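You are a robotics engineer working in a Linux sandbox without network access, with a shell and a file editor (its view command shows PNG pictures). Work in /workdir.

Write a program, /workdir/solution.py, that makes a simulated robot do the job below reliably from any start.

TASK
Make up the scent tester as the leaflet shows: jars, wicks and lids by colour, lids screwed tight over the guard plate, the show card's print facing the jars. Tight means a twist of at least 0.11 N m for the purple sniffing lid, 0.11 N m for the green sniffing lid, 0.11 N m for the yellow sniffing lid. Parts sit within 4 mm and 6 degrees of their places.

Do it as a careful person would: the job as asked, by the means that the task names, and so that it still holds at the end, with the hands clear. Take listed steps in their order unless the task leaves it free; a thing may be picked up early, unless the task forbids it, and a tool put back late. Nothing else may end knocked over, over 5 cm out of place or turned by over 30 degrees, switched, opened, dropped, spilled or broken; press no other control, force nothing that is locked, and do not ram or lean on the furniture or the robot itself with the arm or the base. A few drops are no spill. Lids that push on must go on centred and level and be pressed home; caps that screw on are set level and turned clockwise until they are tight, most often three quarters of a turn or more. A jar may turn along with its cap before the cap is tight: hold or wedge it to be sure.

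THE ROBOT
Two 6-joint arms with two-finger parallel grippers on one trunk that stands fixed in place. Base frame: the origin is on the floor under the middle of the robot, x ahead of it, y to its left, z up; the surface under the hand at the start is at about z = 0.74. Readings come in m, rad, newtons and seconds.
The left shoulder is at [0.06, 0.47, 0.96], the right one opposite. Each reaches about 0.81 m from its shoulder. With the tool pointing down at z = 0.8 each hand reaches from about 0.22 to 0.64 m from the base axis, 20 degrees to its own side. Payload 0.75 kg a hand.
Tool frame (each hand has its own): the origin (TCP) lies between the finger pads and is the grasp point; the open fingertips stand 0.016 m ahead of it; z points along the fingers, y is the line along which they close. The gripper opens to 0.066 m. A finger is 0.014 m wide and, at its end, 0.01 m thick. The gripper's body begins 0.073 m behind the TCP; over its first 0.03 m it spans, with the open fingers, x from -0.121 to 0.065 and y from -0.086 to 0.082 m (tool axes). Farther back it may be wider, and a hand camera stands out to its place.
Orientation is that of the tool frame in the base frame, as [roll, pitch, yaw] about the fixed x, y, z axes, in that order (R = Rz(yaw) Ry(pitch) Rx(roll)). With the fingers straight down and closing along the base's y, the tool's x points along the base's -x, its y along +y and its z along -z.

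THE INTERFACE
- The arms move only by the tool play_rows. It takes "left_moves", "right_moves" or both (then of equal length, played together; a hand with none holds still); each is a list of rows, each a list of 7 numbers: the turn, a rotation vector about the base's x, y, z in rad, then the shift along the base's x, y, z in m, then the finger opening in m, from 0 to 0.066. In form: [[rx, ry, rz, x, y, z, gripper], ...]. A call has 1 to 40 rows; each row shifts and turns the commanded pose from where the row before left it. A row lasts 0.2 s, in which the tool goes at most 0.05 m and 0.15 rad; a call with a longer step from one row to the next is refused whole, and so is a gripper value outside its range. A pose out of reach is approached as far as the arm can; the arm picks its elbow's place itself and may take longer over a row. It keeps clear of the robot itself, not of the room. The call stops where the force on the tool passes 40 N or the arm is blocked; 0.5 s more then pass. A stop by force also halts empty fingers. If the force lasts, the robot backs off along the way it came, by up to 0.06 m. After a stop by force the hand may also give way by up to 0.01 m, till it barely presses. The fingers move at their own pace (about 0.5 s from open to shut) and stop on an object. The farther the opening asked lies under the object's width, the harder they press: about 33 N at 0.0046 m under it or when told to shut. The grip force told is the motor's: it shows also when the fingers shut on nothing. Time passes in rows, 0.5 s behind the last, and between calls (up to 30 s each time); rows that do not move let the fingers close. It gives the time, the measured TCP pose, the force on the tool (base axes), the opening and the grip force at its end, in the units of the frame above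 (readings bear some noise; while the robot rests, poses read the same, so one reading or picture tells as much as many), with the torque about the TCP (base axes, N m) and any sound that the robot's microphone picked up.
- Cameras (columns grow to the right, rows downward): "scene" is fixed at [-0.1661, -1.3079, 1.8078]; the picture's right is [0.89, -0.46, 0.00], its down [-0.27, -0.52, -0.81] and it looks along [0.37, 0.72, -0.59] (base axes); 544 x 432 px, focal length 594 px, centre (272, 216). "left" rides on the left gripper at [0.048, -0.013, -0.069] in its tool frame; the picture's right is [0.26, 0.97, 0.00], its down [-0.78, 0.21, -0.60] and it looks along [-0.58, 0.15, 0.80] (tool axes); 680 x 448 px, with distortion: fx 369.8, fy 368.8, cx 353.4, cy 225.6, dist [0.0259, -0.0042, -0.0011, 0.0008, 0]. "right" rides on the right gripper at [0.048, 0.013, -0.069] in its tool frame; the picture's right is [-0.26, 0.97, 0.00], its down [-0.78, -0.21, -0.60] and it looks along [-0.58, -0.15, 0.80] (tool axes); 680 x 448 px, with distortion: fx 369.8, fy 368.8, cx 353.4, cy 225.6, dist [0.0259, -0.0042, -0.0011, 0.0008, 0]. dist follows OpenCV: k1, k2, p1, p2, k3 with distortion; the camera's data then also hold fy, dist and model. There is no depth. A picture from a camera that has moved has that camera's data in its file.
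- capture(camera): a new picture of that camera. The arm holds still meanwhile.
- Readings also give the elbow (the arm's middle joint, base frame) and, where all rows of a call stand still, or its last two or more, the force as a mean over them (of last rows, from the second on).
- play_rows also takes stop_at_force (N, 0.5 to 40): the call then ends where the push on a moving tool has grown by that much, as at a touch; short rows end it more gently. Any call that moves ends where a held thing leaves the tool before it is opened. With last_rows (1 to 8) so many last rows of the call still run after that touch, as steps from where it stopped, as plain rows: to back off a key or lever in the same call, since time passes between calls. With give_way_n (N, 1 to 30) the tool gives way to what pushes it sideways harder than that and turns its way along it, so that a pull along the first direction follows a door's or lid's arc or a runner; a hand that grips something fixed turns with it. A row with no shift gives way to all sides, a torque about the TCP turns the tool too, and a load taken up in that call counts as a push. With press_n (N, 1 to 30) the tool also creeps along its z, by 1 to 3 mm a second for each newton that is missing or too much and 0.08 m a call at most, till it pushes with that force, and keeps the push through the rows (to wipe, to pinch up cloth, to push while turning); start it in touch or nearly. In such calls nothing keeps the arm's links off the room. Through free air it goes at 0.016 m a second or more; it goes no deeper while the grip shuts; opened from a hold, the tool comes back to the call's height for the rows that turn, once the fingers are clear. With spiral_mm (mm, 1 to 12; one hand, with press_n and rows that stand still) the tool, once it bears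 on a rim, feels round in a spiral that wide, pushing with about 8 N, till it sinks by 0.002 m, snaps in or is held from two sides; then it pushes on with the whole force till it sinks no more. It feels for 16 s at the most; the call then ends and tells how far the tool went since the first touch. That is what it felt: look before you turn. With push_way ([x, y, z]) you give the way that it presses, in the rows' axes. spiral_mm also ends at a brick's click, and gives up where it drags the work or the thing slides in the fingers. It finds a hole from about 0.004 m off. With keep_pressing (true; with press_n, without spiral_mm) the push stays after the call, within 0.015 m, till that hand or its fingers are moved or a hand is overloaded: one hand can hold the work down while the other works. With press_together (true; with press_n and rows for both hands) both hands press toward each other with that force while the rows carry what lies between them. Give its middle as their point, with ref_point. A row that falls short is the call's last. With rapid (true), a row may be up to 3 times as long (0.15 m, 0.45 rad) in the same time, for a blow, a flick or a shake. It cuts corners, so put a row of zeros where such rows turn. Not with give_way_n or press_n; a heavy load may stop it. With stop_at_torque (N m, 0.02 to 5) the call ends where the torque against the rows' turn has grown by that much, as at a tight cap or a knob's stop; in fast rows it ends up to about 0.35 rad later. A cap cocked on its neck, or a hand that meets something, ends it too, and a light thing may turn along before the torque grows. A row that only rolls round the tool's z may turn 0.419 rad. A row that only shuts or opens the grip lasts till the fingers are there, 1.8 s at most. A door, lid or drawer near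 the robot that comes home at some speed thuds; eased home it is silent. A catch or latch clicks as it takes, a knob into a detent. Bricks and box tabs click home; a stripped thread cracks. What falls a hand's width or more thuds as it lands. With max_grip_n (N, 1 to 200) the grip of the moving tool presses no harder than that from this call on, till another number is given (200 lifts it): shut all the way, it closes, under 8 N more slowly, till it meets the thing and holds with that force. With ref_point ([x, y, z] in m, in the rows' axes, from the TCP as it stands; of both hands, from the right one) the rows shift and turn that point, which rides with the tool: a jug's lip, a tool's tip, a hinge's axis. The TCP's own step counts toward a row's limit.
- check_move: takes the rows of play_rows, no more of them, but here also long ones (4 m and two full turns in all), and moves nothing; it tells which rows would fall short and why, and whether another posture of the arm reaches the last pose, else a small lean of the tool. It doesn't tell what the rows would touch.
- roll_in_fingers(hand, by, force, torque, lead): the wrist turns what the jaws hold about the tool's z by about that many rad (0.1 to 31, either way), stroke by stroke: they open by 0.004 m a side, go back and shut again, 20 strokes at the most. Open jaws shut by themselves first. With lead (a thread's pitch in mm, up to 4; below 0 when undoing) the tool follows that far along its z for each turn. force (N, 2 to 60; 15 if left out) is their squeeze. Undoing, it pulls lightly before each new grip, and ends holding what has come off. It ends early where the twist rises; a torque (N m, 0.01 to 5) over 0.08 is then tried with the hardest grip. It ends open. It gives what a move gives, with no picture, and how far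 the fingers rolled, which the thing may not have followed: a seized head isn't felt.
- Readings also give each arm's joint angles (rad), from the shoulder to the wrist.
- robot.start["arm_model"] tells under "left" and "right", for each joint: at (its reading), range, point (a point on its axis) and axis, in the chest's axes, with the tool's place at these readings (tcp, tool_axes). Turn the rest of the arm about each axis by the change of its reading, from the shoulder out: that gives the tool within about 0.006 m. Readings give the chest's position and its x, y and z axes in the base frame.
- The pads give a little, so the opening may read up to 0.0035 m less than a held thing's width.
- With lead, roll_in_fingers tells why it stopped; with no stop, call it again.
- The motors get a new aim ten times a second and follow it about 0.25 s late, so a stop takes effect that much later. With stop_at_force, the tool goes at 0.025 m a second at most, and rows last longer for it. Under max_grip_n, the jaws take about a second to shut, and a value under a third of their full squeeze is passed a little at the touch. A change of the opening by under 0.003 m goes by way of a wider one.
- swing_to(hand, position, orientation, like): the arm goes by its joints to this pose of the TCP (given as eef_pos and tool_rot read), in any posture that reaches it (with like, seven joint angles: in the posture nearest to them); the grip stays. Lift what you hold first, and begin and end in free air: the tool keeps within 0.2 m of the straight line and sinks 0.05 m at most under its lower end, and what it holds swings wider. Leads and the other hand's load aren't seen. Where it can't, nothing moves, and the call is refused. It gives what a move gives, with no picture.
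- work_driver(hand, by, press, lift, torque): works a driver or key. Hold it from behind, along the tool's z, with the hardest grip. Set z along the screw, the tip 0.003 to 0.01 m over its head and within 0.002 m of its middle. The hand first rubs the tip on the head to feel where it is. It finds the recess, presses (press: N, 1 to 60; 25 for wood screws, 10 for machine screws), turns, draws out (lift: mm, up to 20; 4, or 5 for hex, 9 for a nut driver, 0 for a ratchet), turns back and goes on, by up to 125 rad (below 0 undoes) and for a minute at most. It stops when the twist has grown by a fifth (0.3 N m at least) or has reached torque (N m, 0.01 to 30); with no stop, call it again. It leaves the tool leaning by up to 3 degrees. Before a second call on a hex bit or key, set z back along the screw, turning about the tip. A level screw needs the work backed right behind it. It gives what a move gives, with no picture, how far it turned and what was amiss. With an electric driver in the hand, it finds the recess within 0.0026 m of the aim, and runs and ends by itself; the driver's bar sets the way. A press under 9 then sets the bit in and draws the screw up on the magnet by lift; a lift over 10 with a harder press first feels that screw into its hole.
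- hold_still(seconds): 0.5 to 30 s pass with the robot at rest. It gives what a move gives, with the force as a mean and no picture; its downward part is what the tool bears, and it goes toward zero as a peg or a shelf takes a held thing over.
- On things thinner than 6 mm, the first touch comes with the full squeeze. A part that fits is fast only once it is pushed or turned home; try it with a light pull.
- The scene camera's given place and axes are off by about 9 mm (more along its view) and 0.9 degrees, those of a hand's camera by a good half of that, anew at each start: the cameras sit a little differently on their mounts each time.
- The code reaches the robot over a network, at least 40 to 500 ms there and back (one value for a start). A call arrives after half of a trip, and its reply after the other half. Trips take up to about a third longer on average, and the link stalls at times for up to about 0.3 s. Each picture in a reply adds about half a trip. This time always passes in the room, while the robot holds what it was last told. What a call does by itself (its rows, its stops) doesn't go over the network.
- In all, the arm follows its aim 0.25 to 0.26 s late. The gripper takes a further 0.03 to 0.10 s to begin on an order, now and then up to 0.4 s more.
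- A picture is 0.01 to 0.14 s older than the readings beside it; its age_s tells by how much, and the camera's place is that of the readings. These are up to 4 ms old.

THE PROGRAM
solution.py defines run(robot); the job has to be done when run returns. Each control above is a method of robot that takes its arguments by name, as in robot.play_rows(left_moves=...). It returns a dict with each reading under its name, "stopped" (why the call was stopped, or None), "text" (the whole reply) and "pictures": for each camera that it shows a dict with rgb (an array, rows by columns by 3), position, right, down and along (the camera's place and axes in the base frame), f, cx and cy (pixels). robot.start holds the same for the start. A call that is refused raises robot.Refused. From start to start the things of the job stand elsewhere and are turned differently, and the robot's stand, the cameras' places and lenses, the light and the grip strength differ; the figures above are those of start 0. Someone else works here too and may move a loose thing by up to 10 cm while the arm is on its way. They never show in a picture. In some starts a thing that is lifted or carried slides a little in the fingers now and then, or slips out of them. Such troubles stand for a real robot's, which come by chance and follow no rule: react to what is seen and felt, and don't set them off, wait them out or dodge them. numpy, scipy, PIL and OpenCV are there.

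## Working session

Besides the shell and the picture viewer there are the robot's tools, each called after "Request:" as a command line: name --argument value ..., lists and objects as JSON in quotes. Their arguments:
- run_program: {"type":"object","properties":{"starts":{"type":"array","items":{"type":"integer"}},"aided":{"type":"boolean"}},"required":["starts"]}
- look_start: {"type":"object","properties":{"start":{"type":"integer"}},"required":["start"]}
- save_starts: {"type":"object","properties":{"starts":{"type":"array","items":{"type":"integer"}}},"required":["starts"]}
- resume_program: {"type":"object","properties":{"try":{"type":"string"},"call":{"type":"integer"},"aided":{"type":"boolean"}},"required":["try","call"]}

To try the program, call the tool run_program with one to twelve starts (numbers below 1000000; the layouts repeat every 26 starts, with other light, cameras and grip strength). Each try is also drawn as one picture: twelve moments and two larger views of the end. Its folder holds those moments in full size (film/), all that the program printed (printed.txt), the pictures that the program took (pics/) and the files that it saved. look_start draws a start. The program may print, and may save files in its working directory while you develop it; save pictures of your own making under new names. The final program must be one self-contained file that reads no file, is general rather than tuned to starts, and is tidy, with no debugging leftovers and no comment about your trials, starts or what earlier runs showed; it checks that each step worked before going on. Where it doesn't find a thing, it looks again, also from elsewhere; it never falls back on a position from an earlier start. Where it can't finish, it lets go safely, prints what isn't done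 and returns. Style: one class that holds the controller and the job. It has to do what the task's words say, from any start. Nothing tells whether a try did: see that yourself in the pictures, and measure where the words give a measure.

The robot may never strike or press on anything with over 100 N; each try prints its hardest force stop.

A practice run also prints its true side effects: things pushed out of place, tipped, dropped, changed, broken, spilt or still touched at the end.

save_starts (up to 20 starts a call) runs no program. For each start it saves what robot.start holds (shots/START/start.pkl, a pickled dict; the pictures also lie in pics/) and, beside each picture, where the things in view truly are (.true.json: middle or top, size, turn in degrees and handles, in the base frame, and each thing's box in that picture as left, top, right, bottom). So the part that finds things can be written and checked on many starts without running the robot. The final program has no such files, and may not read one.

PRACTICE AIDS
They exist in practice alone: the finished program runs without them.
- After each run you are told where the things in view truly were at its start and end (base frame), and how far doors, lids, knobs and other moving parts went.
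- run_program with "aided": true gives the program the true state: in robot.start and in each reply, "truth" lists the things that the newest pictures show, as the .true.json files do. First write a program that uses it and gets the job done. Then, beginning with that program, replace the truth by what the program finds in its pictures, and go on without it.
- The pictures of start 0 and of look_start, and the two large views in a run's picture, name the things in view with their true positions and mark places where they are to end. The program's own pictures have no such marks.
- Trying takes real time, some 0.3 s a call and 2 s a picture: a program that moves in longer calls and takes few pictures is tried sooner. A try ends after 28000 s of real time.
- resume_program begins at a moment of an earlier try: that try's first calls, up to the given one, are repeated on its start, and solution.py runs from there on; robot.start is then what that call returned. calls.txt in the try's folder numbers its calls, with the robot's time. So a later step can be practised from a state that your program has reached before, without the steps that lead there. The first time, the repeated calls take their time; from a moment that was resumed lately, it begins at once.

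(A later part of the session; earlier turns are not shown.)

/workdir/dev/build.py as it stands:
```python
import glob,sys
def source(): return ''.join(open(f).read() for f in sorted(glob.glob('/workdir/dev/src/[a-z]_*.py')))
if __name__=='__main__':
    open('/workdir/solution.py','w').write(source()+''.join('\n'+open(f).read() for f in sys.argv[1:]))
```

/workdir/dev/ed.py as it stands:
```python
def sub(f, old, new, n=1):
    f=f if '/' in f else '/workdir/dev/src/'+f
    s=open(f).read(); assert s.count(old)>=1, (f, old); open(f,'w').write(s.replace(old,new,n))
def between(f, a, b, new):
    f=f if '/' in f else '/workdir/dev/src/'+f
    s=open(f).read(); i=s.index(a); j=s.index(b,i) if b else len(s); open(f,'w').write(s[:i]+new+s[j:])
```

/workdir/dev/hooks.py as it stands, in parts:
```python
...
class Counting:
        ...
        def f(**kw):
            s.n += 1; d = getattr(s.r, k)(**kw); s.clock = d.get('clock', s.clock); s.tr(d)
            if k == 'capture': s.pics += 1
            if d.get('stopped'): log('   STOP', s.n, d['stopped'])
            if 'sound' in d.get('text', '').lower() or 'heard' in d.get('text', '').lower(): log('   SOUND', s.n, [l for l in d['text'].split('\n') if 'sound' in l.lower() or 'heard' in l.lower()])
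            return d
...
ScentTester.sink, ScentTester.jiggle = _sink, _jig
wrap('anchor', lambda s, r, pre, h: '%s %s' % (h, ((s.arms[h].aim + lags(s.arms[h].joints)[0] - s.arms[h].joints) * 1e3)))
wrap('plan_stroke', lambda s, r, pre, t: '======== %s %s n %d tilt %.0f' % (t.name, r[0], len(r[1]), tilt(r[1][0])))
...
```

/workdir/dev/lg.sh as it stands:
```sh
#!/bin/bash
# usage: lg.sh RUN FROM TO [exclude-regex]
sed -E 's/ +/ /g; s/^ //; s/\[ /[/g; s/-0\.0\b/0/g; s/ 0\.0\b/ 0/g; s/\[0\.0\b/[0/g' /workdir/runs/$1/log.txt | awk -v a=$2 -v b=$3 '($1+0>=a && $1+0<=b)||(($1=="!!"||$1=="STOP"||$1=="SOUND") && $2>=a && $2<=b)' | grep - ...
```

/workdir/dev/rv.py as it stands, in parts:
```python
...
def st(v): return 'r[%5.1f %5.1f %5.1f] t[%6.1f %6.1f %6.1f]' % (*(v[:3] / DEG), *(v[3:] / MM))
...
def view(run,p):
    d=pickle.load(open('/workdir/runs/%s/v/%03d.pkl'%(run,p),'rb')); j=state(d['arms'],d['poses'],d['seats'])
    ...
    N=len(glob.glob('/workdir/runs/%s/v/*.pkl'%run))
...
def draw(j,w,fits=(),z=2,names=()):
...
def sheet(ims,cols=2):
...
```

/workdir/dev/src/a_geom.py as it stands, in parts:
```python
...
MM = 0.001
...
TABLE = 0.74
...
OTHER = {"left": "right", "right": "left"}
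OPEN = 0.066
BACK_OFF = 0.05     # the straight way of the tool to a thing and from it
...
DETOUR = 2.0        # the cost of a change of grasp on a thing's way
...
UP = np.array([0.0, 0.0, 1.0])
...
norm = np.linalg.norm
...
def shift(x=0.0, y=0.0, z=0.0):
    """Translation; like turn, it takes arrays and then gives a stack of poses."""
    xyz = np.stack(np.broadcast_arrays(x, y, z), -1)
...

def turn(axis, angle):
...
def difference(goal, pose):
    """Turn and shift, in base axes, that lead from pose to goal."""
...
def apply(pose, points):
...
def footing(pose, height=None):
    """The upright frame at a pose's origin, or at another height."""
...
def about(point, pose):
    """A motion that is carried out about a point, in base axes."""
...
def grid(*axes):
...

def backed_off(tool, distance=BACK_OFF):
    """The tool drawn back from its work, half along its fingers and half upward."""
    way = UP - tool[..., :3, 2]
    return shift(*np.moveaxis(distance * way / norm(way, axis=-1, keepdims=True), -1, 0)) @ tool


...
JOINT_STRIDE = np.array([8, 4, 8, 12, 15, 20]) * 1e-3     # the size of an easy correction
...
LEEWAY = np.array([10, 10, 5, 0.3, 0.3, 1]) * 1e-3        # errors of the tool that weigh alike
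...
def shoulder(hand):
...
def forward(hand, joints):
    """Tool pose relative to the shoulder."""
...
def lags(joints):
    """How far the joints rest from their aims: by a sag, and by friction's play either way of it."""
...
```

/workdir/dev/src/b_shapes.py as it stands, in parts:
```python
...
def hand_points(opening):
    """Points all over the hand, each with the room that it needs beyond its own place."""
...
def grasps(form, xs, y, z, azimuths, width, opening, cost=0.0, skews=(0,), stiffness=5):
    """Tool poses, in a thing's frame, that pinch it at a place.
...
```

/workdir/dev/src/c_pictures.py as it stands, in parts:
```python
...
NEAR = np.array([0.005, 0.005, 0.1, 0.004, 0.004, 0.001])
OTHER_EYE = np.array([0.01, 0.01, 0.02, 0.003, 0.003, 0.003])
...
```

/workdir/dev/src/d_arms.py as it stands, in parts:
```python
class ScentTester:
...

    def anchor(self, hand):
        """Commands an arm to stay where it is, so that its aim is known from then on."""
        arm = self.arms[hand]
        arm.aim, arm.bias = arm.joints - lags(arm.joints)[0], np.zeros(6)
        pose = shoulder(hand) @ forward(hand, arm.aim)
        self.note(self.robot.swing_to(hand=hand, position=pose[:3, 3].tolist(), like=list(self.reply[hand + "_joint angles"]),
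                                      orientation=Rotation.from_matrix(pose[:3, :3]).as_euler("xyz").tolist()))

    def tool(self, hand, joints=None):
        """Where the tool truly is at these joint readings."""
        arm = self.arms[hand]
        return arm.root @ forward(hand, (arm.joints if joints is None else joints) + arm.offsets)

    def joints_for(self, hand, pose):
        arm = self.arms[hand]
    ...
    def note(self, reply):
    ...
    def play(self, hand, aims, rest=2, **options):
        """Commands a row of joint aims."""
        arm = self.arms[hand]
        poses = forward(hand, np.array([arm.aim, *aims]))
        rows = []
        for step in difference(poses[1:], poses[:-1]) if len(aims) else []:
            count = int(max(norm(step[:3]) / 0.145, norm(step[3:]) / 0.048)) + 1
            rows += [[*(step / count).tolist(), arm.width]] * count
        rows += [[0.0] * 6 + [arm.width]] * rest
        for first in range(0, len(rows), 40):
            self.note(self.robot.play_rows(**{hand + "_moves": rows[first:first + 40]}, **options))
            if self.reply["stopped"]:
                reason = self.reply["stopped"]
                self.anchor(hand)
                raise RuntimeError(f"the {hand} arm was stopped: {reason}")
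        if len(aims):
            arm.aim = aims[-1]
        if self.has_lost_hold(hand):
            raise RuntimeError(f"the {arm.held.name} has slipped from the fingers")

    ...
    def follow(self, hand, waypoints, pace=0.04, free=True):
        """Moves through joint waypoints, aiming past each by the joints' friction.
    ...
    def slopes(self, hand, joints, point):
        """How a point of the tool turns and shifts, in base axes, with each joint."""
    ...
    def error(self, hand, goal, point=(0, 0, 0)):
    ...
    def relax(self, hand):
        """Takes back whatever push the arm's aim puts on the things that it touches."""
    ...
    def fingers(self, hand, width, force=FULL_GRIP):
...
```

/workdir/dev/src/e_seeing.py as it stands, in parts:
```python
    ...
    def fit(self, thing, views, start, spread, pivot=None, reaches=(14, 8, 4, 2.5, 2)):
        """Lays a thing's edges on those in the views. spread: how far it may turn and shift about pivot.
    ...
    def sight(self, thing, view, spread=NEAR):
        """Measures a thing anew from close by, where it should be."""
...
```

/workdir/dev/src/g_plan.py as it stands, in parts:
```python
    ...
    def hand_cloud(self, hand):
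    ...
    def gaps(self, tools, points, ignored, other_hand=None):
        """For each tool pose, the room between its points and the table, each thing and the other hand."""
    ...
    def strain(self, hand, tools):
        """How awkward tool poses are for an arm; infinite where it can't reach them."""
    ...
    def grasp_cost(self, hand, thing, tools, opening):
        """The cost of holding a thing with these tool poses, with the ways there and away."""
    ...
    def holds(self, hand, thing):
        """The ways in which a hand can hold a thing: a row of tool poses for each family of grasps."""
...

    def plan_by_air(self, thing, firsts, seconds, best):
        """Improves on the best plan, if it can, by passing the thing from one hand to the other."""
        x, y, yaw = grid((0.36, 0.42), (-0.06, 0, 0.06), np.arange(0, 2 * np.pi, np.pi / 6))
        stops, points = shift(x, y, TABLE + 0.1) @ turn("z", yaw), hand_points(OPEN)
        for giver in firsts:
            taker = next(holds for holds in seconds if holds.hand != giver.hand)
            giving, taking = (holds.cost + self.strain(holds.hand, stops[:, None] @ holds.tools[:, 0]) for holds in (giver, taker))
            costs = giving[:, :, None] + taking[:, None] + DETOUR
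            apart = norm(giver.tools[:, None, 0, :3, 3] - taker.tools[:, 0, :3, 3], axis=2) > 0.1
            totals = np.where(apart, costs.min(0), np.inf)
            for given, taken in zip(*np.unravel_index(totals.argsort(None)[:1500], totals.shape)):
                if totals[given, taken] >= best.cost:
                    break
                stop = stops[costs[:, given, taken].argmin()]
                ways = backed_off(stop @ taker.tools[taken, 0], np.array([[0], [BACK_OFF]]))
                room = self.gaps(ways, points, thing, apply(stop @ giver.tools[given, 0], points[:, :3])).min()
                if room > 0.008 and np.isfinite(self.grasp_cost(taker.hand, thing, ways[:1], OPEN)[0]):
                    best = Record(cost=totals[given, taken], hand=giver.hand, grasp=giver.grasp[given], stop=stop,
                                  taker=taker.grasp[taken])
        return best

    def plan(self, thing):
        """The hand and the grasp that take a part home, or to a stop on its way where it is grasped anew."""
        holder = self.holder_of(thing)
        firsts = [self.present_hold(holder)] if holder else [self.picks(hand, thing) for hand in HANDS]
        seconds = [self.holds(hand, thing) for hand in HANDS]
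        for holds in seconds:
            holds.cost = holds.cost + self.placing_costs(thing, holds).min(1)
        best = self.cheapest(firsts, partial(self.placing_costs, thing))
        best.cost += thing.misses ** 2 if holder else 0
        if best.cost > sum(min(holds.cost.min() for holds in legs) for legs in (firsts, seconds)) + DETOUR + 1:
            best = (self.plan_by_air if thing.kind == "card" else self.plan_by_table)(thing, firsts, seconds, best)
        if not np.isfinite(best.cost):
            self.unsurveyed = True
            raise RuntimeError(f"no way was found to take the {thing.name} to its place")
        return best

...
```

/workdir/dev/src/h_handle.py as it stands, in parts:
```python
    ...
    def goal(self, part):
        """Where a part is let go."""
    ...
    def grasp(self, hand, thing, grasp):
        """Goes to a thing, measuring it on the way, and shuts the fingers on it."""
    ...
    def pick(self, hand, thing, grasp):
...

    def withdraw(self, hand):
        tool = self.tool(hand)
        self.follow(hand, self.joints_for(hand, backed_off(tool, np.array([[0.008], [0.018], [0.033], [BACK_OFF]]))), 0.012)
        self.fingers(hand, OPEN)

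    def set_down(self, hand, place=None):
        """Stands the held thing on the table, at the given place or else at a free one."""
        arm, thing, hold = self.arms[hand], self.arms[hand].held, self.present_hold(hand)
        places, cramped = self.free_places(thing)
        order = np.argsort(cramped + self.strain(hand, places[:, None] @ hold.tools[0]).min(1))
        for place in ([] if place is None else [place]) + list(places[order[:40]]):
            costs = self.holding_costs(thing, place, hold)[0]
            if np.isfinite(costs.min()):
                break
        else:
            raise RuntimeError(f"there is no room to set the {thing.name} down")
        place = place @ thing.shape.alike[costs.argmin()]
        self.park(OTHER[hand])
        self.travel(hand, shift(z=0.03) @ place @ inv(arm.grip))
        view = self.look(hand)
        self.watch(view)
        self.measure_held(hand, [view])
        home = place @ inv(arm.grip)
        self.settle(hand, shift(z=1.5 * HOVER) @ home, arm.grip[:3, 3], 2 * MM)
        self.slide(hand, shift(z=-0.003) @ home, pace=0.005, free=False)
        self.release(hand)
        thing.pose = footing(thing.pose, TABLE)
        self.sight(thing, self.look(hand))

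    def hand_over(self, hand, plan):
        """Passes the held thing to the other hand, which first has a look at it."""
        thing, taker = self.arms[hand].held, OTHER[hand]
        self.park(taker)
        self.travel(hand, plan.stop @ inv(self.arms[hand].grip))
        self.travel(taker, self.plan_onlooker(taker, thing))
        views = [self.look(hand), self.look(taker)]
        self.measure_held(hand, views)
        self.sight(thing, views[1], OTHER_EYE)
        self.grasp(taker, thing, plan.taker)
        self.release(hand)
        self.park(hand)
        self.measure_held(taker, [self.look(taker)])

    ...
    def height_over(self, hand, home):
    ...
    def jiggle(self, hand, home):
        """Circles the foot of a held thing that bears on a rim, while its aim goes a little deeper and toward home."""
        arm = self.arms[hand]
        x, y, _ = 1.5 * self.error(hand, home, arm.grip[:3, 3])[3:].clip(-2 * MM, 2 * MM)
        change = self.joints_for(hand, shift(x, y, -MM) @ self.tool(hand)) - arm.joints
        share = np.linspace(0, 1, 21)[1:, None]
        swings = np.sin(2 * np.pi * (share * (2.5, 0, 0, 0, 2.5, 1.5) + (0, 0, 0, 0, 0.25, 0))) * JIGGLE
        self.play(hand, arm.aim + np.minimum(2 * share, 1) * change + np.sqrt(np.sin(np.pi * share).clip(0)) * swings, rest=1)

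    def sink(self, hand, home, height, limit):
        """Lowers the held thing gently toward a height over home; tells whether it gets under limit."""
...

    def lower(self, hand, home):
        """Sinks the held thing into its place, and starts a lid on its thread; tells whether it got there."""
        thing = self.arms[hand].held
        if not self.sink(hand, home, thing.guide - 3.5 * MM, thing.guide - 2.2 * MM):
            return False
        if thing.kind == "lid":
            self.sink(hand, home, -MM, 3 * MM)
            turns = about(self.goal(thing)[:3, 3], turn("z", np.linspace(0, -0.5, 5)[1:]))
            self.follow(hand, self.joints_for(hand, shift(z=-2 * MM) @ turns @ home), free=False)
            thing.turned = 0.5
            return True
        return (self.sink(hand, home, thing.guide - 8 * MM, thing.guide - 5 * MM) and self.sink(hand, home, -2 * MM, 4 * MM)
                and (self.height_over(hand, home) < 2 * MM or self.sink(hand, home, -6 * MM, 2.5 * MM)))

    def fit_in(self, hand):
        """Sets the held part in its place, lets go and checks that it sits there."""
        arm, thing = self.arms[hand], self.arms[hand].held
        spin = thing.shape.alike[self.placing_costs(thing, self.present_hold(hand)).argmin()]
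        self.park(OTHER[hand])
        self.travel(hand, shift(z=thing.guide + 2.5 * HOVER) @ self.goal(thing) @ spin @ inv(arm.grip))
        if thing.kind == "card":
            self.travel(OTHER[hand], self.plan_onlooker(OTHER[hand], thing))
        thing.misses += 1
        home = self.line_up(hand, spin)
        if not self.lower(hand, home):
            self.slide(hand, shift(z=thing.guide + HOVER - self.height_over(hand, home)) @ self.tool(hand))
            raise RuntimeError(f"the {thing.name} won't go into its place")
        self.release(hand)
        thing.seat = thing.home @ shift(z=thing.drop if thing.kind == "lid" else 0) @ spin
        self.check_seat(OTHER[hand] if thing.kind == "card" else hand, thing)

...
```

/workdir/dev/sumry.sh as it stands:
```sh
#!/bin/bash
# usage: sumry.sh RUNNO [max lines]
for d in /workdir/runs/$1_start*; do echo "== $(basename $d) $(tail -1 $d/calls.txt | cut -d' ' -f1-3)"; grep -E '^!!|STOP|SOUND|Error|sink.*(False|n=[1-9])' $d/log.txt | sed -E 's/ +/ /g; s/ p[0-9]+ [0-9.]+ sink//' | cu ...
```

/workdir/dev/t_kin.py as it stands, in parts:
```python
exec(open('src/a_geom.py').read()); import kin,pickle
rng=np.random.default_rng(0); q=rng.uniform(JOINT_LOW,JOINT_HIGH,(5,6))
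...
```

```bash
cd /workdir/dev; cat ed.py; python3 - <<'E'
from ed import *
sub('a_geom.py','''def backed_off(tool, distance=BACK_OFF):
    """The tool drawn back from its work, half along its fingers and half upward."""
    way = UP - tool[..., :3, 2]
''','''def backed_off(tool, distance=BACK_OFF, rise=1.0):
    """The tool drawn back from its work, along its fingers and upward."""
    way = rise * UP - tool[..., :3, 2]
''')
between('d_arms.py','    def anchor(self, hand):','    def tool(self, hand','''    def anchor(self, hand):
        """Commands an arm to stay where it is, so that its aim is known from then on; tells whether the robot took that."""
        joints = self.arms[hand].joints
        aim = joints - lags(joints)[0]
        pose = shoulder(hand) @ forward(hand, aim)
        try:
            self.note(self.robot.swing_to(hand=hand, position=pose[:3, 3].tolist(), like=list(self.reply[hand + "_joint angles"]),
                                          orientation=Rotation.from_matrix(pose[:3, :3]).as_euler("xyz").tolist()))
        except self.robot.Refused:
            return False
        self.arms[hand].aim, self.arms[hand].bias = aim, np.zeros(6)
        return True

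''')
sub('d_arms.py','''                reason = self.reply["stopped"]
''','''                reason, arm.aim = self.reply["stopped"], arm.joints - lags(arm.joints)[0]
''')
sub('d_arms.py','''            self.anchor(hand)
            raise RuntimeError(f"the {hand} arm doesn't''','''            if not self.anchor(hand):
                self.relax(hand)
            raise RuntimeError(f"the {hand} arm doesn't''')
between('h_handle.py','    def withdraw(self, hand):','    def set_down(','''    def withdraw(self, hand):
        """Draws the hand back, by a way that the other hand leaves free, and opens it."""
        tool, other = self.tool(hand), cKDTree(self.hand_cloud(OTHER[hand]))
        ways = [backed_off(tool, np.array([[0.008], [0.018], [0.033], [BACK_OFF]]), rise) for rise in (1, 0.4, 0)]
        way = max(ways, key=lambda way: min(other.query(apply(way, hand_points(OPEN)[:, :3]))[0].min(), 0.03))
        self.follow(hand, self.joints_for(hand, way), 0.012)
        self.fingers(hand, OPEN)

''')
sub('h_handle.py','''        self.sight(thing, views[1], OTHER_EYE)
''','''        self.sight(thing, views[1], OTHER_EYE)
        if self.shared_room(thing, self.tool(hand), thing.pose @ thing.grasps.pick[plan.taker]) < 0.006:
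            raise RuntimeError(f"the {thing.name} hangs so that the hands would meet")
''')
between('g_plan.py','    def plan_by_air(','    def plan(self, thing):','''    def shared_room(self, thing, giving, taking):
        """The room that two hands leave each other as one comes to a thing and the other leaves it."""
        points, distances = hand_points(OPEN), np.array([[0], [BACK_OFF / 2], [BACK_OFF]])
        return min(self.gaps(backed_off(moving, distances), points, thing, apply(still, points[:, :3])).min()
                   for moving, still in ((giving, taking), (taking, giving)))

    def plan_by_air(self, thing, firsts, seconds, best):
        """Improves on the best plan, if it can, by passing the thing from one hand to the other."""
        x, y, yaw = grid((0.36, 0.42), (-0.06, 0, 0.06), np.arange(0, 2 * np.pi, np.pi / 6))
        stops = shift(x, y, TABLE + 0.1) @ turn("z", yaw)
        for giver in firsts:
            taker = next(holds for holds in seconds if holds.hand != giver.hand)
            giving, taking = (holds.cost + self.strain(holds.hand, stops[:, None] @ holds.tools[:, 0]) for holds in (giver, taker))
            costs = giving[:, :, None] + taking[:, None] + DETOUR
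            apart = norm(giver.tools[:, None, 0, :3, 3] - taker.tools[:, 0, :3, 3], axis=2) > 0.1
            totals = np.where(apart, costs.min(0), np.inf)
            for given, taken in zip(*np.unravel_index(totals.argsort(None)[:1500], totals.shape)):
                if totals[given, taken] >= best.cost:
                    break
                stop = stops[costs[:, given, taken].argmin()]
                tool = stop @ taker.tools[taken]
                room = self.shared_room(thing, stop @ giver.tools[given, 0], tool[0])
                cost = totals[given, taken] + (max(0.03 - room, 0) / 0.01) ** 2
                if room > 0.01 and cost < best.cost and np.isfinite(self.grasp_cost(taker.hand, thing, tool, OPEN)[0]):
                    best = Record(cost=cost, hand=giver.hand, grasp=giver.grasp[given], stop=stop, taker=taker.grasp[taken])
        return best

''')
sub('h_handle.py','''        x, y, _ = 1.5 * self.error(hand, home, arm.grip[:3, 3])[3:].clip(-2 * MM, 2 * MM)
        change = self.joints_for(hand, shift(x, y, -MM) @ self.tool(hand)) - arm.joints
''','''        x, y, _ = 1.5 * self.error(hand, home, arm.grip[:3, 3])[3:].clip(-2 * MM, 2 * MM)
        slope = self.slopes(hand, arm.joints, arm.grip[:3, 3]) / LEEWAY[:, None]
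        change = np.linalg.solve(slope.T @ slope + np.diag(JOINT_STRIDE ** -2.0), slope.T @ ((0, 0, 0, x, y, -1.3 * MM) / LEEWAY))
''')
between('h_handle.py','    def lower(self, hand, home):','    def fit_in(','''    def lower(self, hand, home):
        """Sinks the held thing into its place, and starts a lid on its thread; tells whether it got there."""
        thing = self.arms[hand].held
        entries = {"lid": [(3.5, 2.2)], "card": [(3.5, 2.2), (8, 5)]}.get(thing.kind, [(6, 3.3), (10, 6)])
        if not all(self.sink(hand, home, thing.guide - depth * MM, thing.guide - least * MM) for depth, least in entries):
            return False
        if thing.kind == "lid":
            self.sink(hand, home, -MM, 3 * MM)
            turns = about(self.goal(thing)[:3, 3], turn("z", np.linspace(0, -0.5, 5)[1:]))
            self.follow(hand, self.joints_for(hand, shift(z=-2 * MM) @ turns @ home), free=False)
            thing.turned = 0.5
            return True
        return (self.sink(hand, home, -2 * MM, 4 * MM)
                and (self.height_over(hand, home) < 2 * MM or self.sink(hand, home, -6 * MM, 2.5 * MM)))

''')
E
sed -i "s/wrap('anchor', lambda s, r, pre, h: '%s %s' % (h, /wrap('anchor', lambda s, r, pre, h: '%s %s %s' % (h, r, /" hooks.py
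time python3 t_plan.py 4 17 25 5 8; python3 build.py hooks.py
```

```text
def sub(f, old, new, n=1):
    f=f if '/' in f else '/workdir/dev/src/'+f
    s=open(f).read(); assert s.count(old)>=1, (f, old); open(f,'w').write(s.replace(old,new,n))
def between(f, a, b, new):
    f=f if '/' in f else '/workdir/dev/src/'+f
    s=open(f).read(); i=s.index(a); j=s.index(b,i) if b else len(s); open(f,'w').write(s[:i]+new+s[j:])
4 pj:L30n(5) gj:L23(3) yj:L38(4) pw:L30(3) gw:L23(2) yw:L7(2) pp:L23ns>L15(1) pl:R0(1)@R0/51 gl:R7(1)@R7/31 yl:R23(2)@L7/25 cc:R52s~23(13) 6s
17 pj:L45n(7) gj:L23(3) yj:L0>R23(2) pw:L15(2) gw:L23(2) yw:L7>R15(2) pp:L-30ns>R30(2) pl:R0(1)@R0/51 gl:R7(1)@R0/51 yl:R15(1)@R15/19 cc:R-22~-22(7) 9s
25 pj:L45n(8) gj:L30(3) yj:L30>R7(2) pw:L15(2) gw:L30(3) yw:R30(3) pp:R38(4) pl:R0(1)@R0/51 gl:R7(1)@R0/51 yl:R0(1)@R0/51 cc:R-15s~38(8) 9s
5 pj:L52n(9) gj:R45(5) yj:L30(3) pw:L15>R15(2) gw:L38(4) yw:L23(2) pp:R15ns>R30(3) pl:R23(2)@R23/18 gl:R15(1)@R0/48 yl:R0(1)@R0/51 cc:R7s(7) 7s
8 pj:L38(5) gj:L23(3) yj:L7>R23(2) pw:L30(3) gw:L23(2) yw:L0>R15(2) pp:R15ns>L15(1) pl:R15(1)@L15/27 gl:R7(1)@R0/51 yl:R0(1)@R0/51 cc:R-30s(4) 10s
real	0m45.596s
user	0m42.821s
sys	0m1.424s
```

Request:
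run_program --starts '[5,21,22,4]' --aided true

```text
start 5: the program ran to its end; ended at 1073 s after 562 calls; force stops 0; side effects: none; picture: runs/024_start5/film.png
truly, at the start (base frame, m): tester base middle [0.501, -0.092, 0.754], turned 178.0 degrees; purple scent jar middle [0.673, 0.085, 0.77], turned 76.0 degrees; purple scent wick middle [0.576, 0.174, 0.762], turned 62.0 degrees; green scent jar middle [0.452, 0.105, 0.77], turned -156.0 degrees; green scent wick middle [0.673, 0.159, 0.762], turned 64.0 degrees; yellow scent jar middle [0.546, 0.081, 0.77], turned -143.0 degrees; yellow scent wick middle [0.48, 0.167, 0.762], turned 37.0 degrees; guard plate middle [0.679, -0.161, 0.747], turned -102.0 degrees; teal show card middle [0.687, -0.373, 0.801], turned -88.0 degrees; purple sniffing lid middle [0.526, -0.365, 0.748], turned -124.0 degrees; green sniffing lid middle [0.553, -0.254, 0.748], turned -75.0 degrees; yellow sniffing lid middle [0.469, -0.291, 0.748], turned 78.0 degrees; small left-foot grey bear slipper middle [0.487, 0.361, 0.773], turned -88.0 degrees; card holder middle [0.688, -0.373, 0.752], turned -88.0 degrees; small right-foot purple rabbit slipper middle [0.488, 0.458, 0.768], turned 85.0 degrees
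truly, at the end (base frame, m): tester base middle [0.501, -0.092, 0.754], turned 178.0 degrees; purple scent jar middle [0.567, -0.085, 0.782], turned -92.0 degrees; green scent jar middle [0.502, -0.083, 0.782], turned 178.0 degrees; green scent wick middle [0.501, -0.084, 0.788], turned 37.0 degrees; yellow scent jar middle [0.436, -0.081, 0.782], turned 178.0 degrees; yellow scent wick middle [0.436, -0.079, 0.788], turned 53.0 degrees; guard plate middle [0.5, -0.083, 0.792], turned 178.0 degrees; teal show card middle [0.687, -0.373, 0.801], turned -88.0 degrees; purple sniffing lid middle [0.567, -0.085, 0.815], turned -43.0 degrees; green sniffing lid middle [0.553, -0.254, 0.748], turned -75.0 degrees; yellow sniffing lid middle [0.469, -0.291, 0.748], turned 78.0 degrees; small right-foot purple rabbit slipper middle [0.488, 0.458, 0.768], turned 85.0 degrees; small left-foot grey bear slipper middle [0.487, 0.361, 0.773], turned -88.0 degrees
Hitch: the purple jar isn't where it was.
Hitch: the base isn't where it was.
Hitch: the base isn't where it was.
Hitch: the base isn't where it was.
Hitch: the base isn't where it was.
Hitch: the base isn't where it was.
Hitch: the base isn't where it was.
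Hitch: the base isn't where it was.
Hitch: the base isn't where it was.
Hitch: the base isn't where it was.
Hitch: the base isn't where it was.
Not done: purple lid, green lid, yellow lid, card.
562 calls 178 pics cpu 143

start 21: the program ran to its end; ended at 1132 s after 635 calls; force stops 0; side effects: none; picture: runs/024_start21/film.png
truly, at the start (base frame, m): tester base middle [0.479, 0.005, 0.754], turned -94.0 degrees; purple scent jar middle [0.592, 0.163, 0.77], turned -160.0 degrees; purple scent wick middle [0.508, 0.185, 0.762], turned 90.0 degrees; green scent jar middle [0.352, 0.063, 0.77], turned 149.0 degrees; green scent wick middle [0.651, 0.185, 0.762], turned 18.0 degrees; yellow scent jar middle [0.45, 0.184, 0.77], turned -121.0 degrees; yellow scent wick middle [0.45, 0.262, 0.762], turned 37.0 degrees; guard plate middle [0.614, -0.041, 0.747], turned -86.0 degrees; teal show card middle [0.591, -0.279, 0.801], turned -91.0 degrees; purple sniffing lid middle [0.456, -0.304, 0.748], turned 177.0 degrees; green sniffing lid middle [0.53, -0.141, 0.748], turned 94.0 degrees; yellow sniffing lid middle [0.444, -0.149, 0.748], turned -148.0 degrees; card holder middle [0.592, -0.279, 0.752], turned -91.0 degrees; small left-foot grey bear slipper middle [0.387, 0.461, 0.773], turned -88.0 degrees
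truly, at the end (base frame, m): tester base middle [0.478, 0.005, 0.754], turned -95.0 degrees; green scent jar middle [0.468, 0.006, 0.782], turned 85.0 degrees; yellow scent jar middle [0.463, -0.059, 0.782], turned 85.0 degrees; guard plate middle [0.469, 0.007, 0.792], turned -95.0 degrees; teal show card middle [0.538, 0.0, 0.807], turned -95.0 degrees; green sniffing lid middle [0.468, 0.006, 0.809], turned 173.0 degrees; yellow sniffing lid middle [0.463, -0.059, 0.809], turned -138.0 degrees; small left-foot grey bear slipper middle [0.387, 0.461, 0.773], turned -88.0 degrees; small right-foot purple rabbit slipper middle [0.388, 0.558, 0.768], turned 85.0 degrees; deep shelf board middle [0.396, -0.638, 0.753], turned -90.0 degrees; purple size ticket middle [0.541, 0.455, 0.767], turned -90.0 degrees; grey size ticket middle [0.577, 0.455, 0.767], turned -90.0 degrees; ticket holder middle [0.595, 0.455, 0.75], turned -90.0 degrees; shallow shelf board middle [0.531, -0.638, 0.753], turned -90.0 degrees; pink size ticket middle [0.613, 0.455, 0.767], turned -90.0 degrees
Hitch: the right arm was stopped: stopped in row 7 (right hand): the held thing left the tool; the commanded pose is now the measured one.
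Hitch: the green lid isn't where it was.
Hitch: the right arm doesn't follow its way.
Hitch: the right hand doesn't get to where it should.
Hitch: the left hand doesn't get to where it should.
The scent tester is made up.
635 calls 137 pics cpu 88

start 22: the program ran to its end; ended at 1041 s after 567 calls; force stops 0; side effects: none; picture: runs/024_start22/film.png
truly, at the start (base frame, m): tester base middle [0.449, -0.147, 0.754], turned -5.0 degrees; purple scent jar middle [0.625, 0.083, 0.77], turned -9.0 degrees; purple scent wick middle [0.482, 0.172, 0.762], turned 57.0 degrees; green scent jar middle [0.391, 0.036, 0.77], turned 98.0 degrees; green scent wick middle [0.653, 0.138, 0.762], turned -49.0 degrees; yellow scent jar middle [0.469, -0.009, 0.77], turned -27.0 degrees; yellow scent wick middle [0.404, 0.11, 0.762], turned 60.0 degrees; guard plate middle [0.627, -0.069, 0.747], turned -82.0 degrees; teal show card middle [0.53, -0.394, 0.801], turned -111.0 degrees; purple sniffing lid middle [0.364, -0.439, 0.748], turned -15.0 degrees; green sniffing lid middle [0.429, -0.278, 0.748], turned -166.0 degrees; yellow sniffing lid middle [0.356, -0.293, 0.748], turned 85.0 degrees; card holder middle [0.531, -0.394, 0.752], turned -111.0 degrees; small left-foot grey bear slipper middle [0.387, 0.361, 0.773], turned -88.0 degrees; tester leaflet middle [0.79, -0.205, 0.873], turned -88.0 degrees; purple size ticket middle [0.541, 0.355, 0.767], turned -90.0 degrees
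truly, at the end (base frame, m): tester base middle [0.449, -0.147, 0.754], turned -5.0 degrees; purple scent jar middle [0.382, -0.152, 0.782], turned -6.0 degrees; green scent jar middle [0.448, -0.157, 0.782], turned -5.0 degrees; guard plate middle [0.447, -0.156, 0.792], turned 175.0 degrees; teal show card middle [0.454, -0.087, 0.807], turned -5.0 degrees; purple sniffing lid middle [0.382, -0.152, 0.809], turned 6.0 degrees; green sniffing lid middle [0.448, -0.157, 0.809], turned -142.0 degrees; yellow sniffing lid middle [0.514, -0.163, 0.809], turned 106.0 degrees; small right-foot purple rabbit slipper middle [0.388, 0.458, 0.768], turned 85.0 degrees; small left-foot grey bear slipper middle [0.387, 0.361, 0.773], turned -88.0 degrees; card holder middle [0.531, -0.394, 0.752], turned -110.0 degrees; purple size ticket middle [0.541, 0.355, 0.767], turned -90.0 degrees; long carton tray middle [0.387, 0.7, 0.753], turned -90.0 degrees; grey size ticket middle [0.577, 0.355, 0.767], turned -90.0 degrees; deep shelf board middle [0.396, -0.738, 0.753], turned -90.0 degrees; ticket holder middle [0.595, 0.355, 0.75], turned -90.0 degrees
Hitch: the purple jar isn't where it was.
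Hitch: the base isn't where it was.
The scent tester is made up.
567 calls 122 pics cpu 80

start 4: the program ran to its end; ended at 1847 s after 955 calls; force stops 0; side effects: none; picture: runs/024_start4/film.png
truly, at the start (base frame, m): tester base middle [0.448, -0.035, 0.754], turned 85.0 degrees; purple scent jar middle [0.659, 0.216, 0.77], turned 54.0 degrees; purple scent wick middle [0.591, 0.175, 0.762], turned -137.0 degrees; green scent jar middle [0.373, 0.125, 0.77], turned 0.0 degrees; green scent wick middle [0.501, 0.243, 0.762], turned 113.0 degrees; yellow scent jar middle [0.666, 0.12, 0.77], turned -14.0 degrees; yellow scent wick middle [0.336, 0.189, 0.762], turned -122.0 degrees; guard plate middle [0.59, -0.008, 0.747], turned -86.0 degrees; teal show card middle [0.659, -0.226, 0.801], turned -89.0 degrees; purple sniffing lid middle [0.368, -0.308, 0.748], turned 87.0 degrees; green sniffing lid middle [0.367, -0.196, 0.748], turned 128.0 degrees; yellow sniffing lid middle [0.525, -0.238, 0.748], turned -63.0 degrees; small left-foot grey bear slipper middle [0.387, 0.461, 0.773], turned -88.0 degrees; card holder middle [0.66, -0.226, 0.752], turned -89.0 degrees; purple size ticket middle [0.541, 0.455, 0.767], turned -90.0 degrees; ticket holder middle [0.595, 0.455, 0.75], turned -90.0 degrees
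truly, at the end (base frame, m): tester base middle [0.448, -0.035, 0.754], turned 85.0 degrees; purple scent jar middle [0.453, -0.102, 0.782], turned -5.0 degrees; guard plate middle [0.458, -0.037, 0.792], turned -95.0 degrees; teal show card middle [0.591, -0.246, 0.741], turned -87.0 degrees; purple sniffing lid middle [0.453, -0.102, 0.809], turned 132.0 degrees; yellow sniffing lid middle [0.463, 0.03, 0.809], turned -64.0 degrees; small left-foot grey bear slipper middle [0.387, 0.461, 0.773], turned -88.0 degrees; small right-foot purple rabbit slipper middle [0.387, 0.558, 0.768], turned 85.0 degrees; deep shelf board middle [0.396, -0.638, 0.753], turned -90.0 degrees; purple size ticket middle [0.541, 0.455, 0.767], turned -90.0 degrees; grey size ticket middle [0.577, 0.455, 0.767], turned -90.0 degrees; ticket holder middle [0.595, 0.455, 0.75], turned -90.0 degrees; pink size ticket middle [0.613, 0.455, 0.767], turned -90.0 degrees; shallow shelf board middle [0.531, -0.638, 0.753], turned -90.0 degrees
Hitch: the card has slipped from the fingers.
Hitch: the card is nowhere to be seen.
Hitch: the card is nowhere to be seen.
Hitch: the card is nowhere to be seen.
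Hitch: the card is nowhere to be seen.
Hitch: the card isn't where it was.
Hitch: the card is nowhere to be seen.
Hitch: the card isn't where it was.
Hitch: the card is nowhere to be seen.
Hitch: the card is nowhere to be seen.
Not done: card.
955 calls 299 pics cpu 120
```

```bash
cd /workdir/dev; ./sumry.sh 024 24 | grep -v 'base isn' ; grep -B1 -m2 "base isn" /workdir/runs/024_start5/log.txt | cut -c1-100;  grep -B1 -m2 "base isn" /workdir/runs/024_start22/log.txt | cut -c1-100
```

```text
== 024_start21 635 1131.7 s
 123 yellow jar to -6 True n=1 (1.2 -1.1 -1.5) (-0.2 -0.4 -7.2)
 STOP 210 stopped in row 7 (right hand): the held thing left the tool; the commanded pose is now the measured one
!! 211 play the right arm was stopped: stopped in row 7 (right hand): the held thing left the tool; the commanded pose is now the measured one
 300 purple lid to -4 True n=1 (2.2 3.2 -1.1) (-2.3 -2.6 -5.7)
!! 362 sight the green lid isn't where it was
 491 yellow lid to -4 True n=1 (2.3 2.4 -0.6) (-0.9 -1.1 -4.5)
!! 568 follow the right arm doesn't follow its way
!! 573 settle the right hand doesn't get to where it should
!! 602 settle the left hand doesn't get to where it should
 626 card to -3 True n=1 (2.6 -1.3 1.9) (-1.1 -0.3 -2.8)
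== 024_start22 567 1040.4 s
!! 57 sight the purple jar isn't where it was
 122 green jar to -6 True n=1 (1.2 1.1 -2.6) (0.2 -0.8 -8.0)
 283 purple lid to -4 True n=1 (1.0 1.4 0.1) (-1.0 -0.9 -5.4)
 369 green lid to -4 True n=2 (2.6 1.9 0.6) (1.2 1.5 0.5) (-1.5 -0.9 -2.5)
 456 yellow lid to -4 True n=2 (1.4 0.6 0.5) (0.2 1.1 -0.9) (-0.6 -0.5 -5.0)
== 024_start4 955 1847.1 s
 72 purple jar to -6 True n=1 (0.5 -0.2 -3.2) (-1.2 1.8 -15.1)
 436 yellow lid to -4 True n=1 (1.5 1.5 -0.2) (-0.7 -1.0 -4.8)
!! 524 play the card has slipped from the fingers
!! 582 advance the card is nowhere to be seen
!! 636 advance the card is nowhere to be seen
!! 690 advance the card is nowhere to be seen
!! 744 advance the card is nowhere to be seen
!! 764 sight the card isn't where it was
!! 822 advance the card is nowhere to be seen
!! 842 sight the card isn't where it was
!! 900 advance the card is nowhere to be seen
!! 954 advance the card is nowhere to be seen
== 024_start5 562 1073.2 s
!! 57 sight the purple jar isn't where it was
 164 yellow jar to -10 True n=1 (-0.3 -2.4 -3.3) (-2.2 -0.4 -14.4)
 332 purple lid to -4 True n=1 (0.5 0.7 -1.6) (-0.5 -0.8 -7.0)
 341 p97   606.8 locate base False 
!! 341 sight the base isn't where it was
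--
 365 p106  656.2 locate base False 
!! 365 sight the base isn't where it was
 557 p122 1021.1 locate base False 
!! 557 sight the base isn't where it was
```

```bash
cd /workdir/dev; python3 - <<'E'
from rv import *
ims=[]
for run,p in (('024_start5',97),('024_start22',122)):
    j,w=view(run,p); f=j.fit(j.base,[w],footing(j.base.pose,TABLE),NEAR); print(f.share,f.met,f.expected,st(difference(f.pose,j.base.pose)))
    ims.append(draw(j,w,[(j.base,f)],2))
sheet(ims,1)
E
./lg.sh 024_start4 505 530 | head -30; ./lg.sh 024_start21 545 635 'fingers' | head -70
```

```text
0.5 35 70.0 r[  0.2  -0.1  -0.9] t[  -0.6    1.9    1.0]
0.4748858447488584 104 219.0 r[ -0.1   0.0   0.1] t[   0.4   -0.0   -0.4]
505 p110 sight base share 0.85 met 77 n1 r[0 0 0] t[-0.2 0 0]
505 p110 sight yellow lid share 1.00 met 58 n2 r[0.3 0.1 0] t[0.4 -0.4 -0.2] seat r[0.4 0.7 0] t[-0.4 0.2 0.6]
508 p110 settle r[0 0 0] t[0.4 0 -0.1]
509 p110 fingers 0 -> 37.6 12.9N
510 p110 wrist_torque 0.31 turned 12.7 g 14 p [0.20 -0.70 10.10]
512 p110 fingers 56.0 -> 56.1 0.0N
514 p110 fingers 66.0 -> 66.0 0.0N
515 p111 sight base share 0.98 met 111 n1 r[0.1 0 0] t[1.1 -0.7 0.3]
515 p111 sight yellow lid share 1.00 met 64 n2 r[0.1 -0.5 0] t[-0.4 0.1 0.5] seat r[-0.1 0.6 0] t[-0.3 0.6 1.2]
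515 p111 advance CK yellow lid done True cpu 64
515 p111 plan ======== card right cost 8.9 direct tilt 7 w 3 sq False
516 p111 travel left r[0 0.4 -0.1] t[-0.8 0.3 -2.6] q[0.25 -0.55 2.21 0.04 1.44 0.25]
517 p111 travel right r[0 0 0] t[0.5 -0.1 2.5] q[0.35 0.97 0.57 -0.18 1.42 1.93]
518 p112 sight card share 0.78 met 38 n1 r[0 0.7 -0.7] t[-1.5 0 0]
519 p112 slide r[-0.4 0.6 -0.1] t[-2.7 0.4 -2.3] Fz 2
520 p112 settle r[-0.2 0.1 0] t[-0.6 0.3 -2.2]
521 p113 sight card share 0.00 met 0 n1 r[0 0 0] t[0 0 0]
522 p113 slide r[-0.1 0 0.1] t[0.6 -0.6 -0.3] Fz 3
522 p113 settle r[-0.1 0 0.1] t[0.7 -0.6 -1.3]
523 p113 fingers 0 -> 4.4 33.3N
!! 524 the card has slipped from the fingers
526 p113 fingers 18.0 -> 17.9 0.0N
528 p113 fingers 66.0 -> 65.7 0.0N
528 p113 recover ok
529 p113 travel right r[0 0.3 -0.2] t[-1.0 0 0.1] q[0.22 -0.54 2.21 0.02 1.48 0.23]
530 p113 travel left r[0 -0.2 -0.2] t[0.3 2.1 -1.3] q[1.02 0.37 1.28 0.00 1.36 0.43]
548 p119 settle r[-0.1 0 -0.1] t[1.6 0.6 2.6]
550 p119 wrist_torque 0.24 turned 12.9 g 15 p [0.30 -1.70 8.50]
551 p119 wrist_torque 0.16 turned 13.0 g 14 p [0.10 -1.00 8.60]
552 p119 wrist_torque 0.41 turned 13.1 g 14 p [-0.40 -1.40 11.30]
557 p120 sight base share 0.97 met 146 n1 r[0 0.1 -0.8] t[-0.6 0.3 0]
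557 p120 sight yellow lid share 1.00 met 65 n2 r[0 0.4 0] t[0.4 -0.1 1.1] seat r[-1.6 -0.2 0] t[0.1 1.0 2.0]
557 p120 advance CK yellow lid done True cpu 73
557 p120 plan ======== card right cost 2.0 direct tilt 23 w 3 sq True
558 p120 travel right r[0.1 0.5 -0.2] t[-0.1 1.3 -0.6] q[0.09 0.66 1.17 0.44 1.23 -1.64]
559 p121 sight card share 0.61 met 53 n1 r[0 0.4 -0.2] t[-2.1 3.6 0]
560 p121 slide r[0 -0.3 0] t[1.5 0 1.8] Fz 1
561 p121 settle r[0 0.3 0.2] t[-0.6 0.2 1.0]
562 p122 sight card share 0.83 met 77 n1 r[0 0 0] t[0 -0.2 0]
563 p122 slide r[-0.2 -0.2 -0.1] t[-0.3 0.4 1.0] Fz 3
563 p122 settle r[-0.2 -0.2 -0.1] t[-0.2 0.6 0]
565 p122 slide r[0.2 -0.5 0.2] t[1.2 0.5 1.1] Fz -6
566 p123 measure_held card share 0.75 met 36 n14 r[-1.0 11.9 0.1] t[2.1 -0.5 1.4]
566 p123 advance CK card done False cpu 75
566 p123 plan ======== card right cost 0.4 direct held
568 p123 anchor right True [2.81 0.63 0.41 0.33 1.20 6.96]
!! 568 the right arm doesn't follow its way
569 p123 slide r[0.1 0.1 0.2] t[0.6 1.4 0.8] Fz -6
569 p123 recover ok
569 p123 plan ======== card right cost 0.4 direct held
570 p123 travel right r[-1.6 1.7 0.5] t[-8.2 1.3 -18.5] q[0.58 0.78 0.99 0.58 0.97 -1.15]
571 p123 travel left r[0 -0.1 0.1] t[-0.2 -0.7 -1.2] q[0.96 0.41 1.42 -0.40 0.96 0.02]
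572 p124 sight base share 0.79 met 99 n1 r[0 -0.1 0.1] t[0.7 0.5 -0.1]
573 p125 measure_held card share 0.94 met 33 n28 r[3.5 27.6 -2.1] t[14.1 -0.2 10.8]
!! 573 the right hand doesn't get to where it should
574 p125 slide r[0.7 -0.7 -0.4] t[5.5 -0.2 6.1] Fz -7
574 p125 recover ok
574 p125 plan ======== card right cost 4.8 air held
575 p125 travel left r[0.1 0.3 -0.2] t[1.4 -1.5 0.2] q[0.24 -0.55 2.21 0.02 1.44 0.28]
576 p125 travel right r[0.6 0.6 -0.2] t[-0.3 -1.8 5.3] q[0.46 0.54 1.49 1.11 1.41 -2.02]
577 p125 travel left r[-0.1 -0.4 0] t[-2.4 1.4 -0.4] q[1.39 0.73 0.88 -0.49 1.51 0.65]
579 p127 measure_held card share 0.90 met 36 n12 r[-1.9 -7.4 1.8] t[1.8 0 -2.6]
579 p127 sight card share 0.90 met 130 n13 r[-0.4 0.2 0] t[2.6 -0.2 -1.3]
580 p127 travel left r[0.3 0.4 0.2] t[0 -2.2 -1.6] q[1.03 0.39 1.30 0.06 1.01 0.03]
581 p128 sight card share 0.84 met 80 n1 r[0.3 -0.4 -0.2] t[-0.2 -1.9 1.3]
582 p128 slide r[0.3 0.1 0] t[1.3 -0.6 -0.3] Fz 4
583 p128 settle r[0.7 0.4 0] t[0.1 0.8 -2.1]
584 p129 sight card share 0.97 met 98 n1 r[-0.5 0.3 0.3] t[-1.7 1.2 -0.3]
585 p129 slide r[0 0.1 0] t[-0.3 -1.6 -0.2] Fz 2
586 p129 settle r[0 0.2 0] t[0.5 -0.7 -1.2]
592 p129 travel right r[-0.2 0.4 0.4] t[1.2 2.9 -0.6] q[0.22 -0.55 2.21 0.04 1.45 0.20]
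593 p130 measure_held card share 0.98 met 44 n1 r[0 -1.2 -0.5] t[-0.2 -0.2 0.1]
593 p130 advance CK card done False cpu 82
593 p130 plan ======== card left cost 0.6 direct held
594 p130 travel left r[-0.6 -0.8 -0.2] t[0.3 -2.0 13.3] q[0.58 0.98 0.66 0.47 1.26 -1.12]
595 p130 travel right r[0.1 -0.3 -0.3] t[-1.6 -0.6 4.3] q[0.96 0.45 1.50 -0.40 0.85 -0.01]
596 p131 sight base share 0.80 met 70 n1 r[0.1 0.4 -0.1] t[1.8 1.2 2.3]
597 p132 measure_held card share 1.00 met 44 n21 r[0 0.8 0] t[0.3 -0.1 -2.1]
!! 602 the left hand doesn't get to where it should
603 p132 slide r[0 0.1 -0.1] t[-0.9 -0.9 -2.0] Fz 1
607 p132 recover ok
607 p132 plan ======== card left cost 1.7 direct held
608 p132 travel right r[-0.1 0.2 0.1] t[-1.0 -0.6 0.7] q[0.23 -0.54 2.21 0.04 1.45 0.21]
609 p132 travel left r[-0.1 0.2 0.2] t[0.3 -0.2 -1.8] q[0.58 0.99 0.61 0.48 1.29 -1.12]
610 p132 travel right r[0.3 -0.3 -0.2] t[0 1.5 -0.3] q[0.96 0.42 1.47 -0.39 0.91 -0.05]
611 p133 sight base share 0.70 met 90 n1 r[0 -0.3 -0.1] t[-1.7 -2.6 -2.1]
612 p134 measure_held card share 1.00 met 45 n3 r[0 0.4 -0.1] t[1.0 0.1 3.3]
617 p134 settle r[-0.3 -0.3 -0.1] t[-0.2 -0.5 -0.5]
618 p135 sight base share 0.84 met 65 n1 r[-0.1 0.3 0] t[1.3 2.8 1.8]
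619 p136 measure_held card share 1.00 met 44 n12 r[-0.2 -0.7 0.1] t[0.7 -0.3 -3.3]
624 p136 settle r[0.3 0.7 0] t[-1.0 1.1 -2.8]
625 p136 slide r[0.6 0.5 0.2] t[-1.9 0.1 -4.9] Fz 3
626 p136 sink card to -3 True n=1 (2.6 -1.3 1.9) (-1.1 -0.3 -2.8)
627 p136 slide r[0 -0.3 0.1] t[1.2 0.6 0.8] Fz 3
627 p136 sink card to -8 True n=0 (-1.9 -0.6 -8.7)
628 p136 slide r[0.6 -0.1 0] t[-0.4 0.5 -2.6] Fz 12
```

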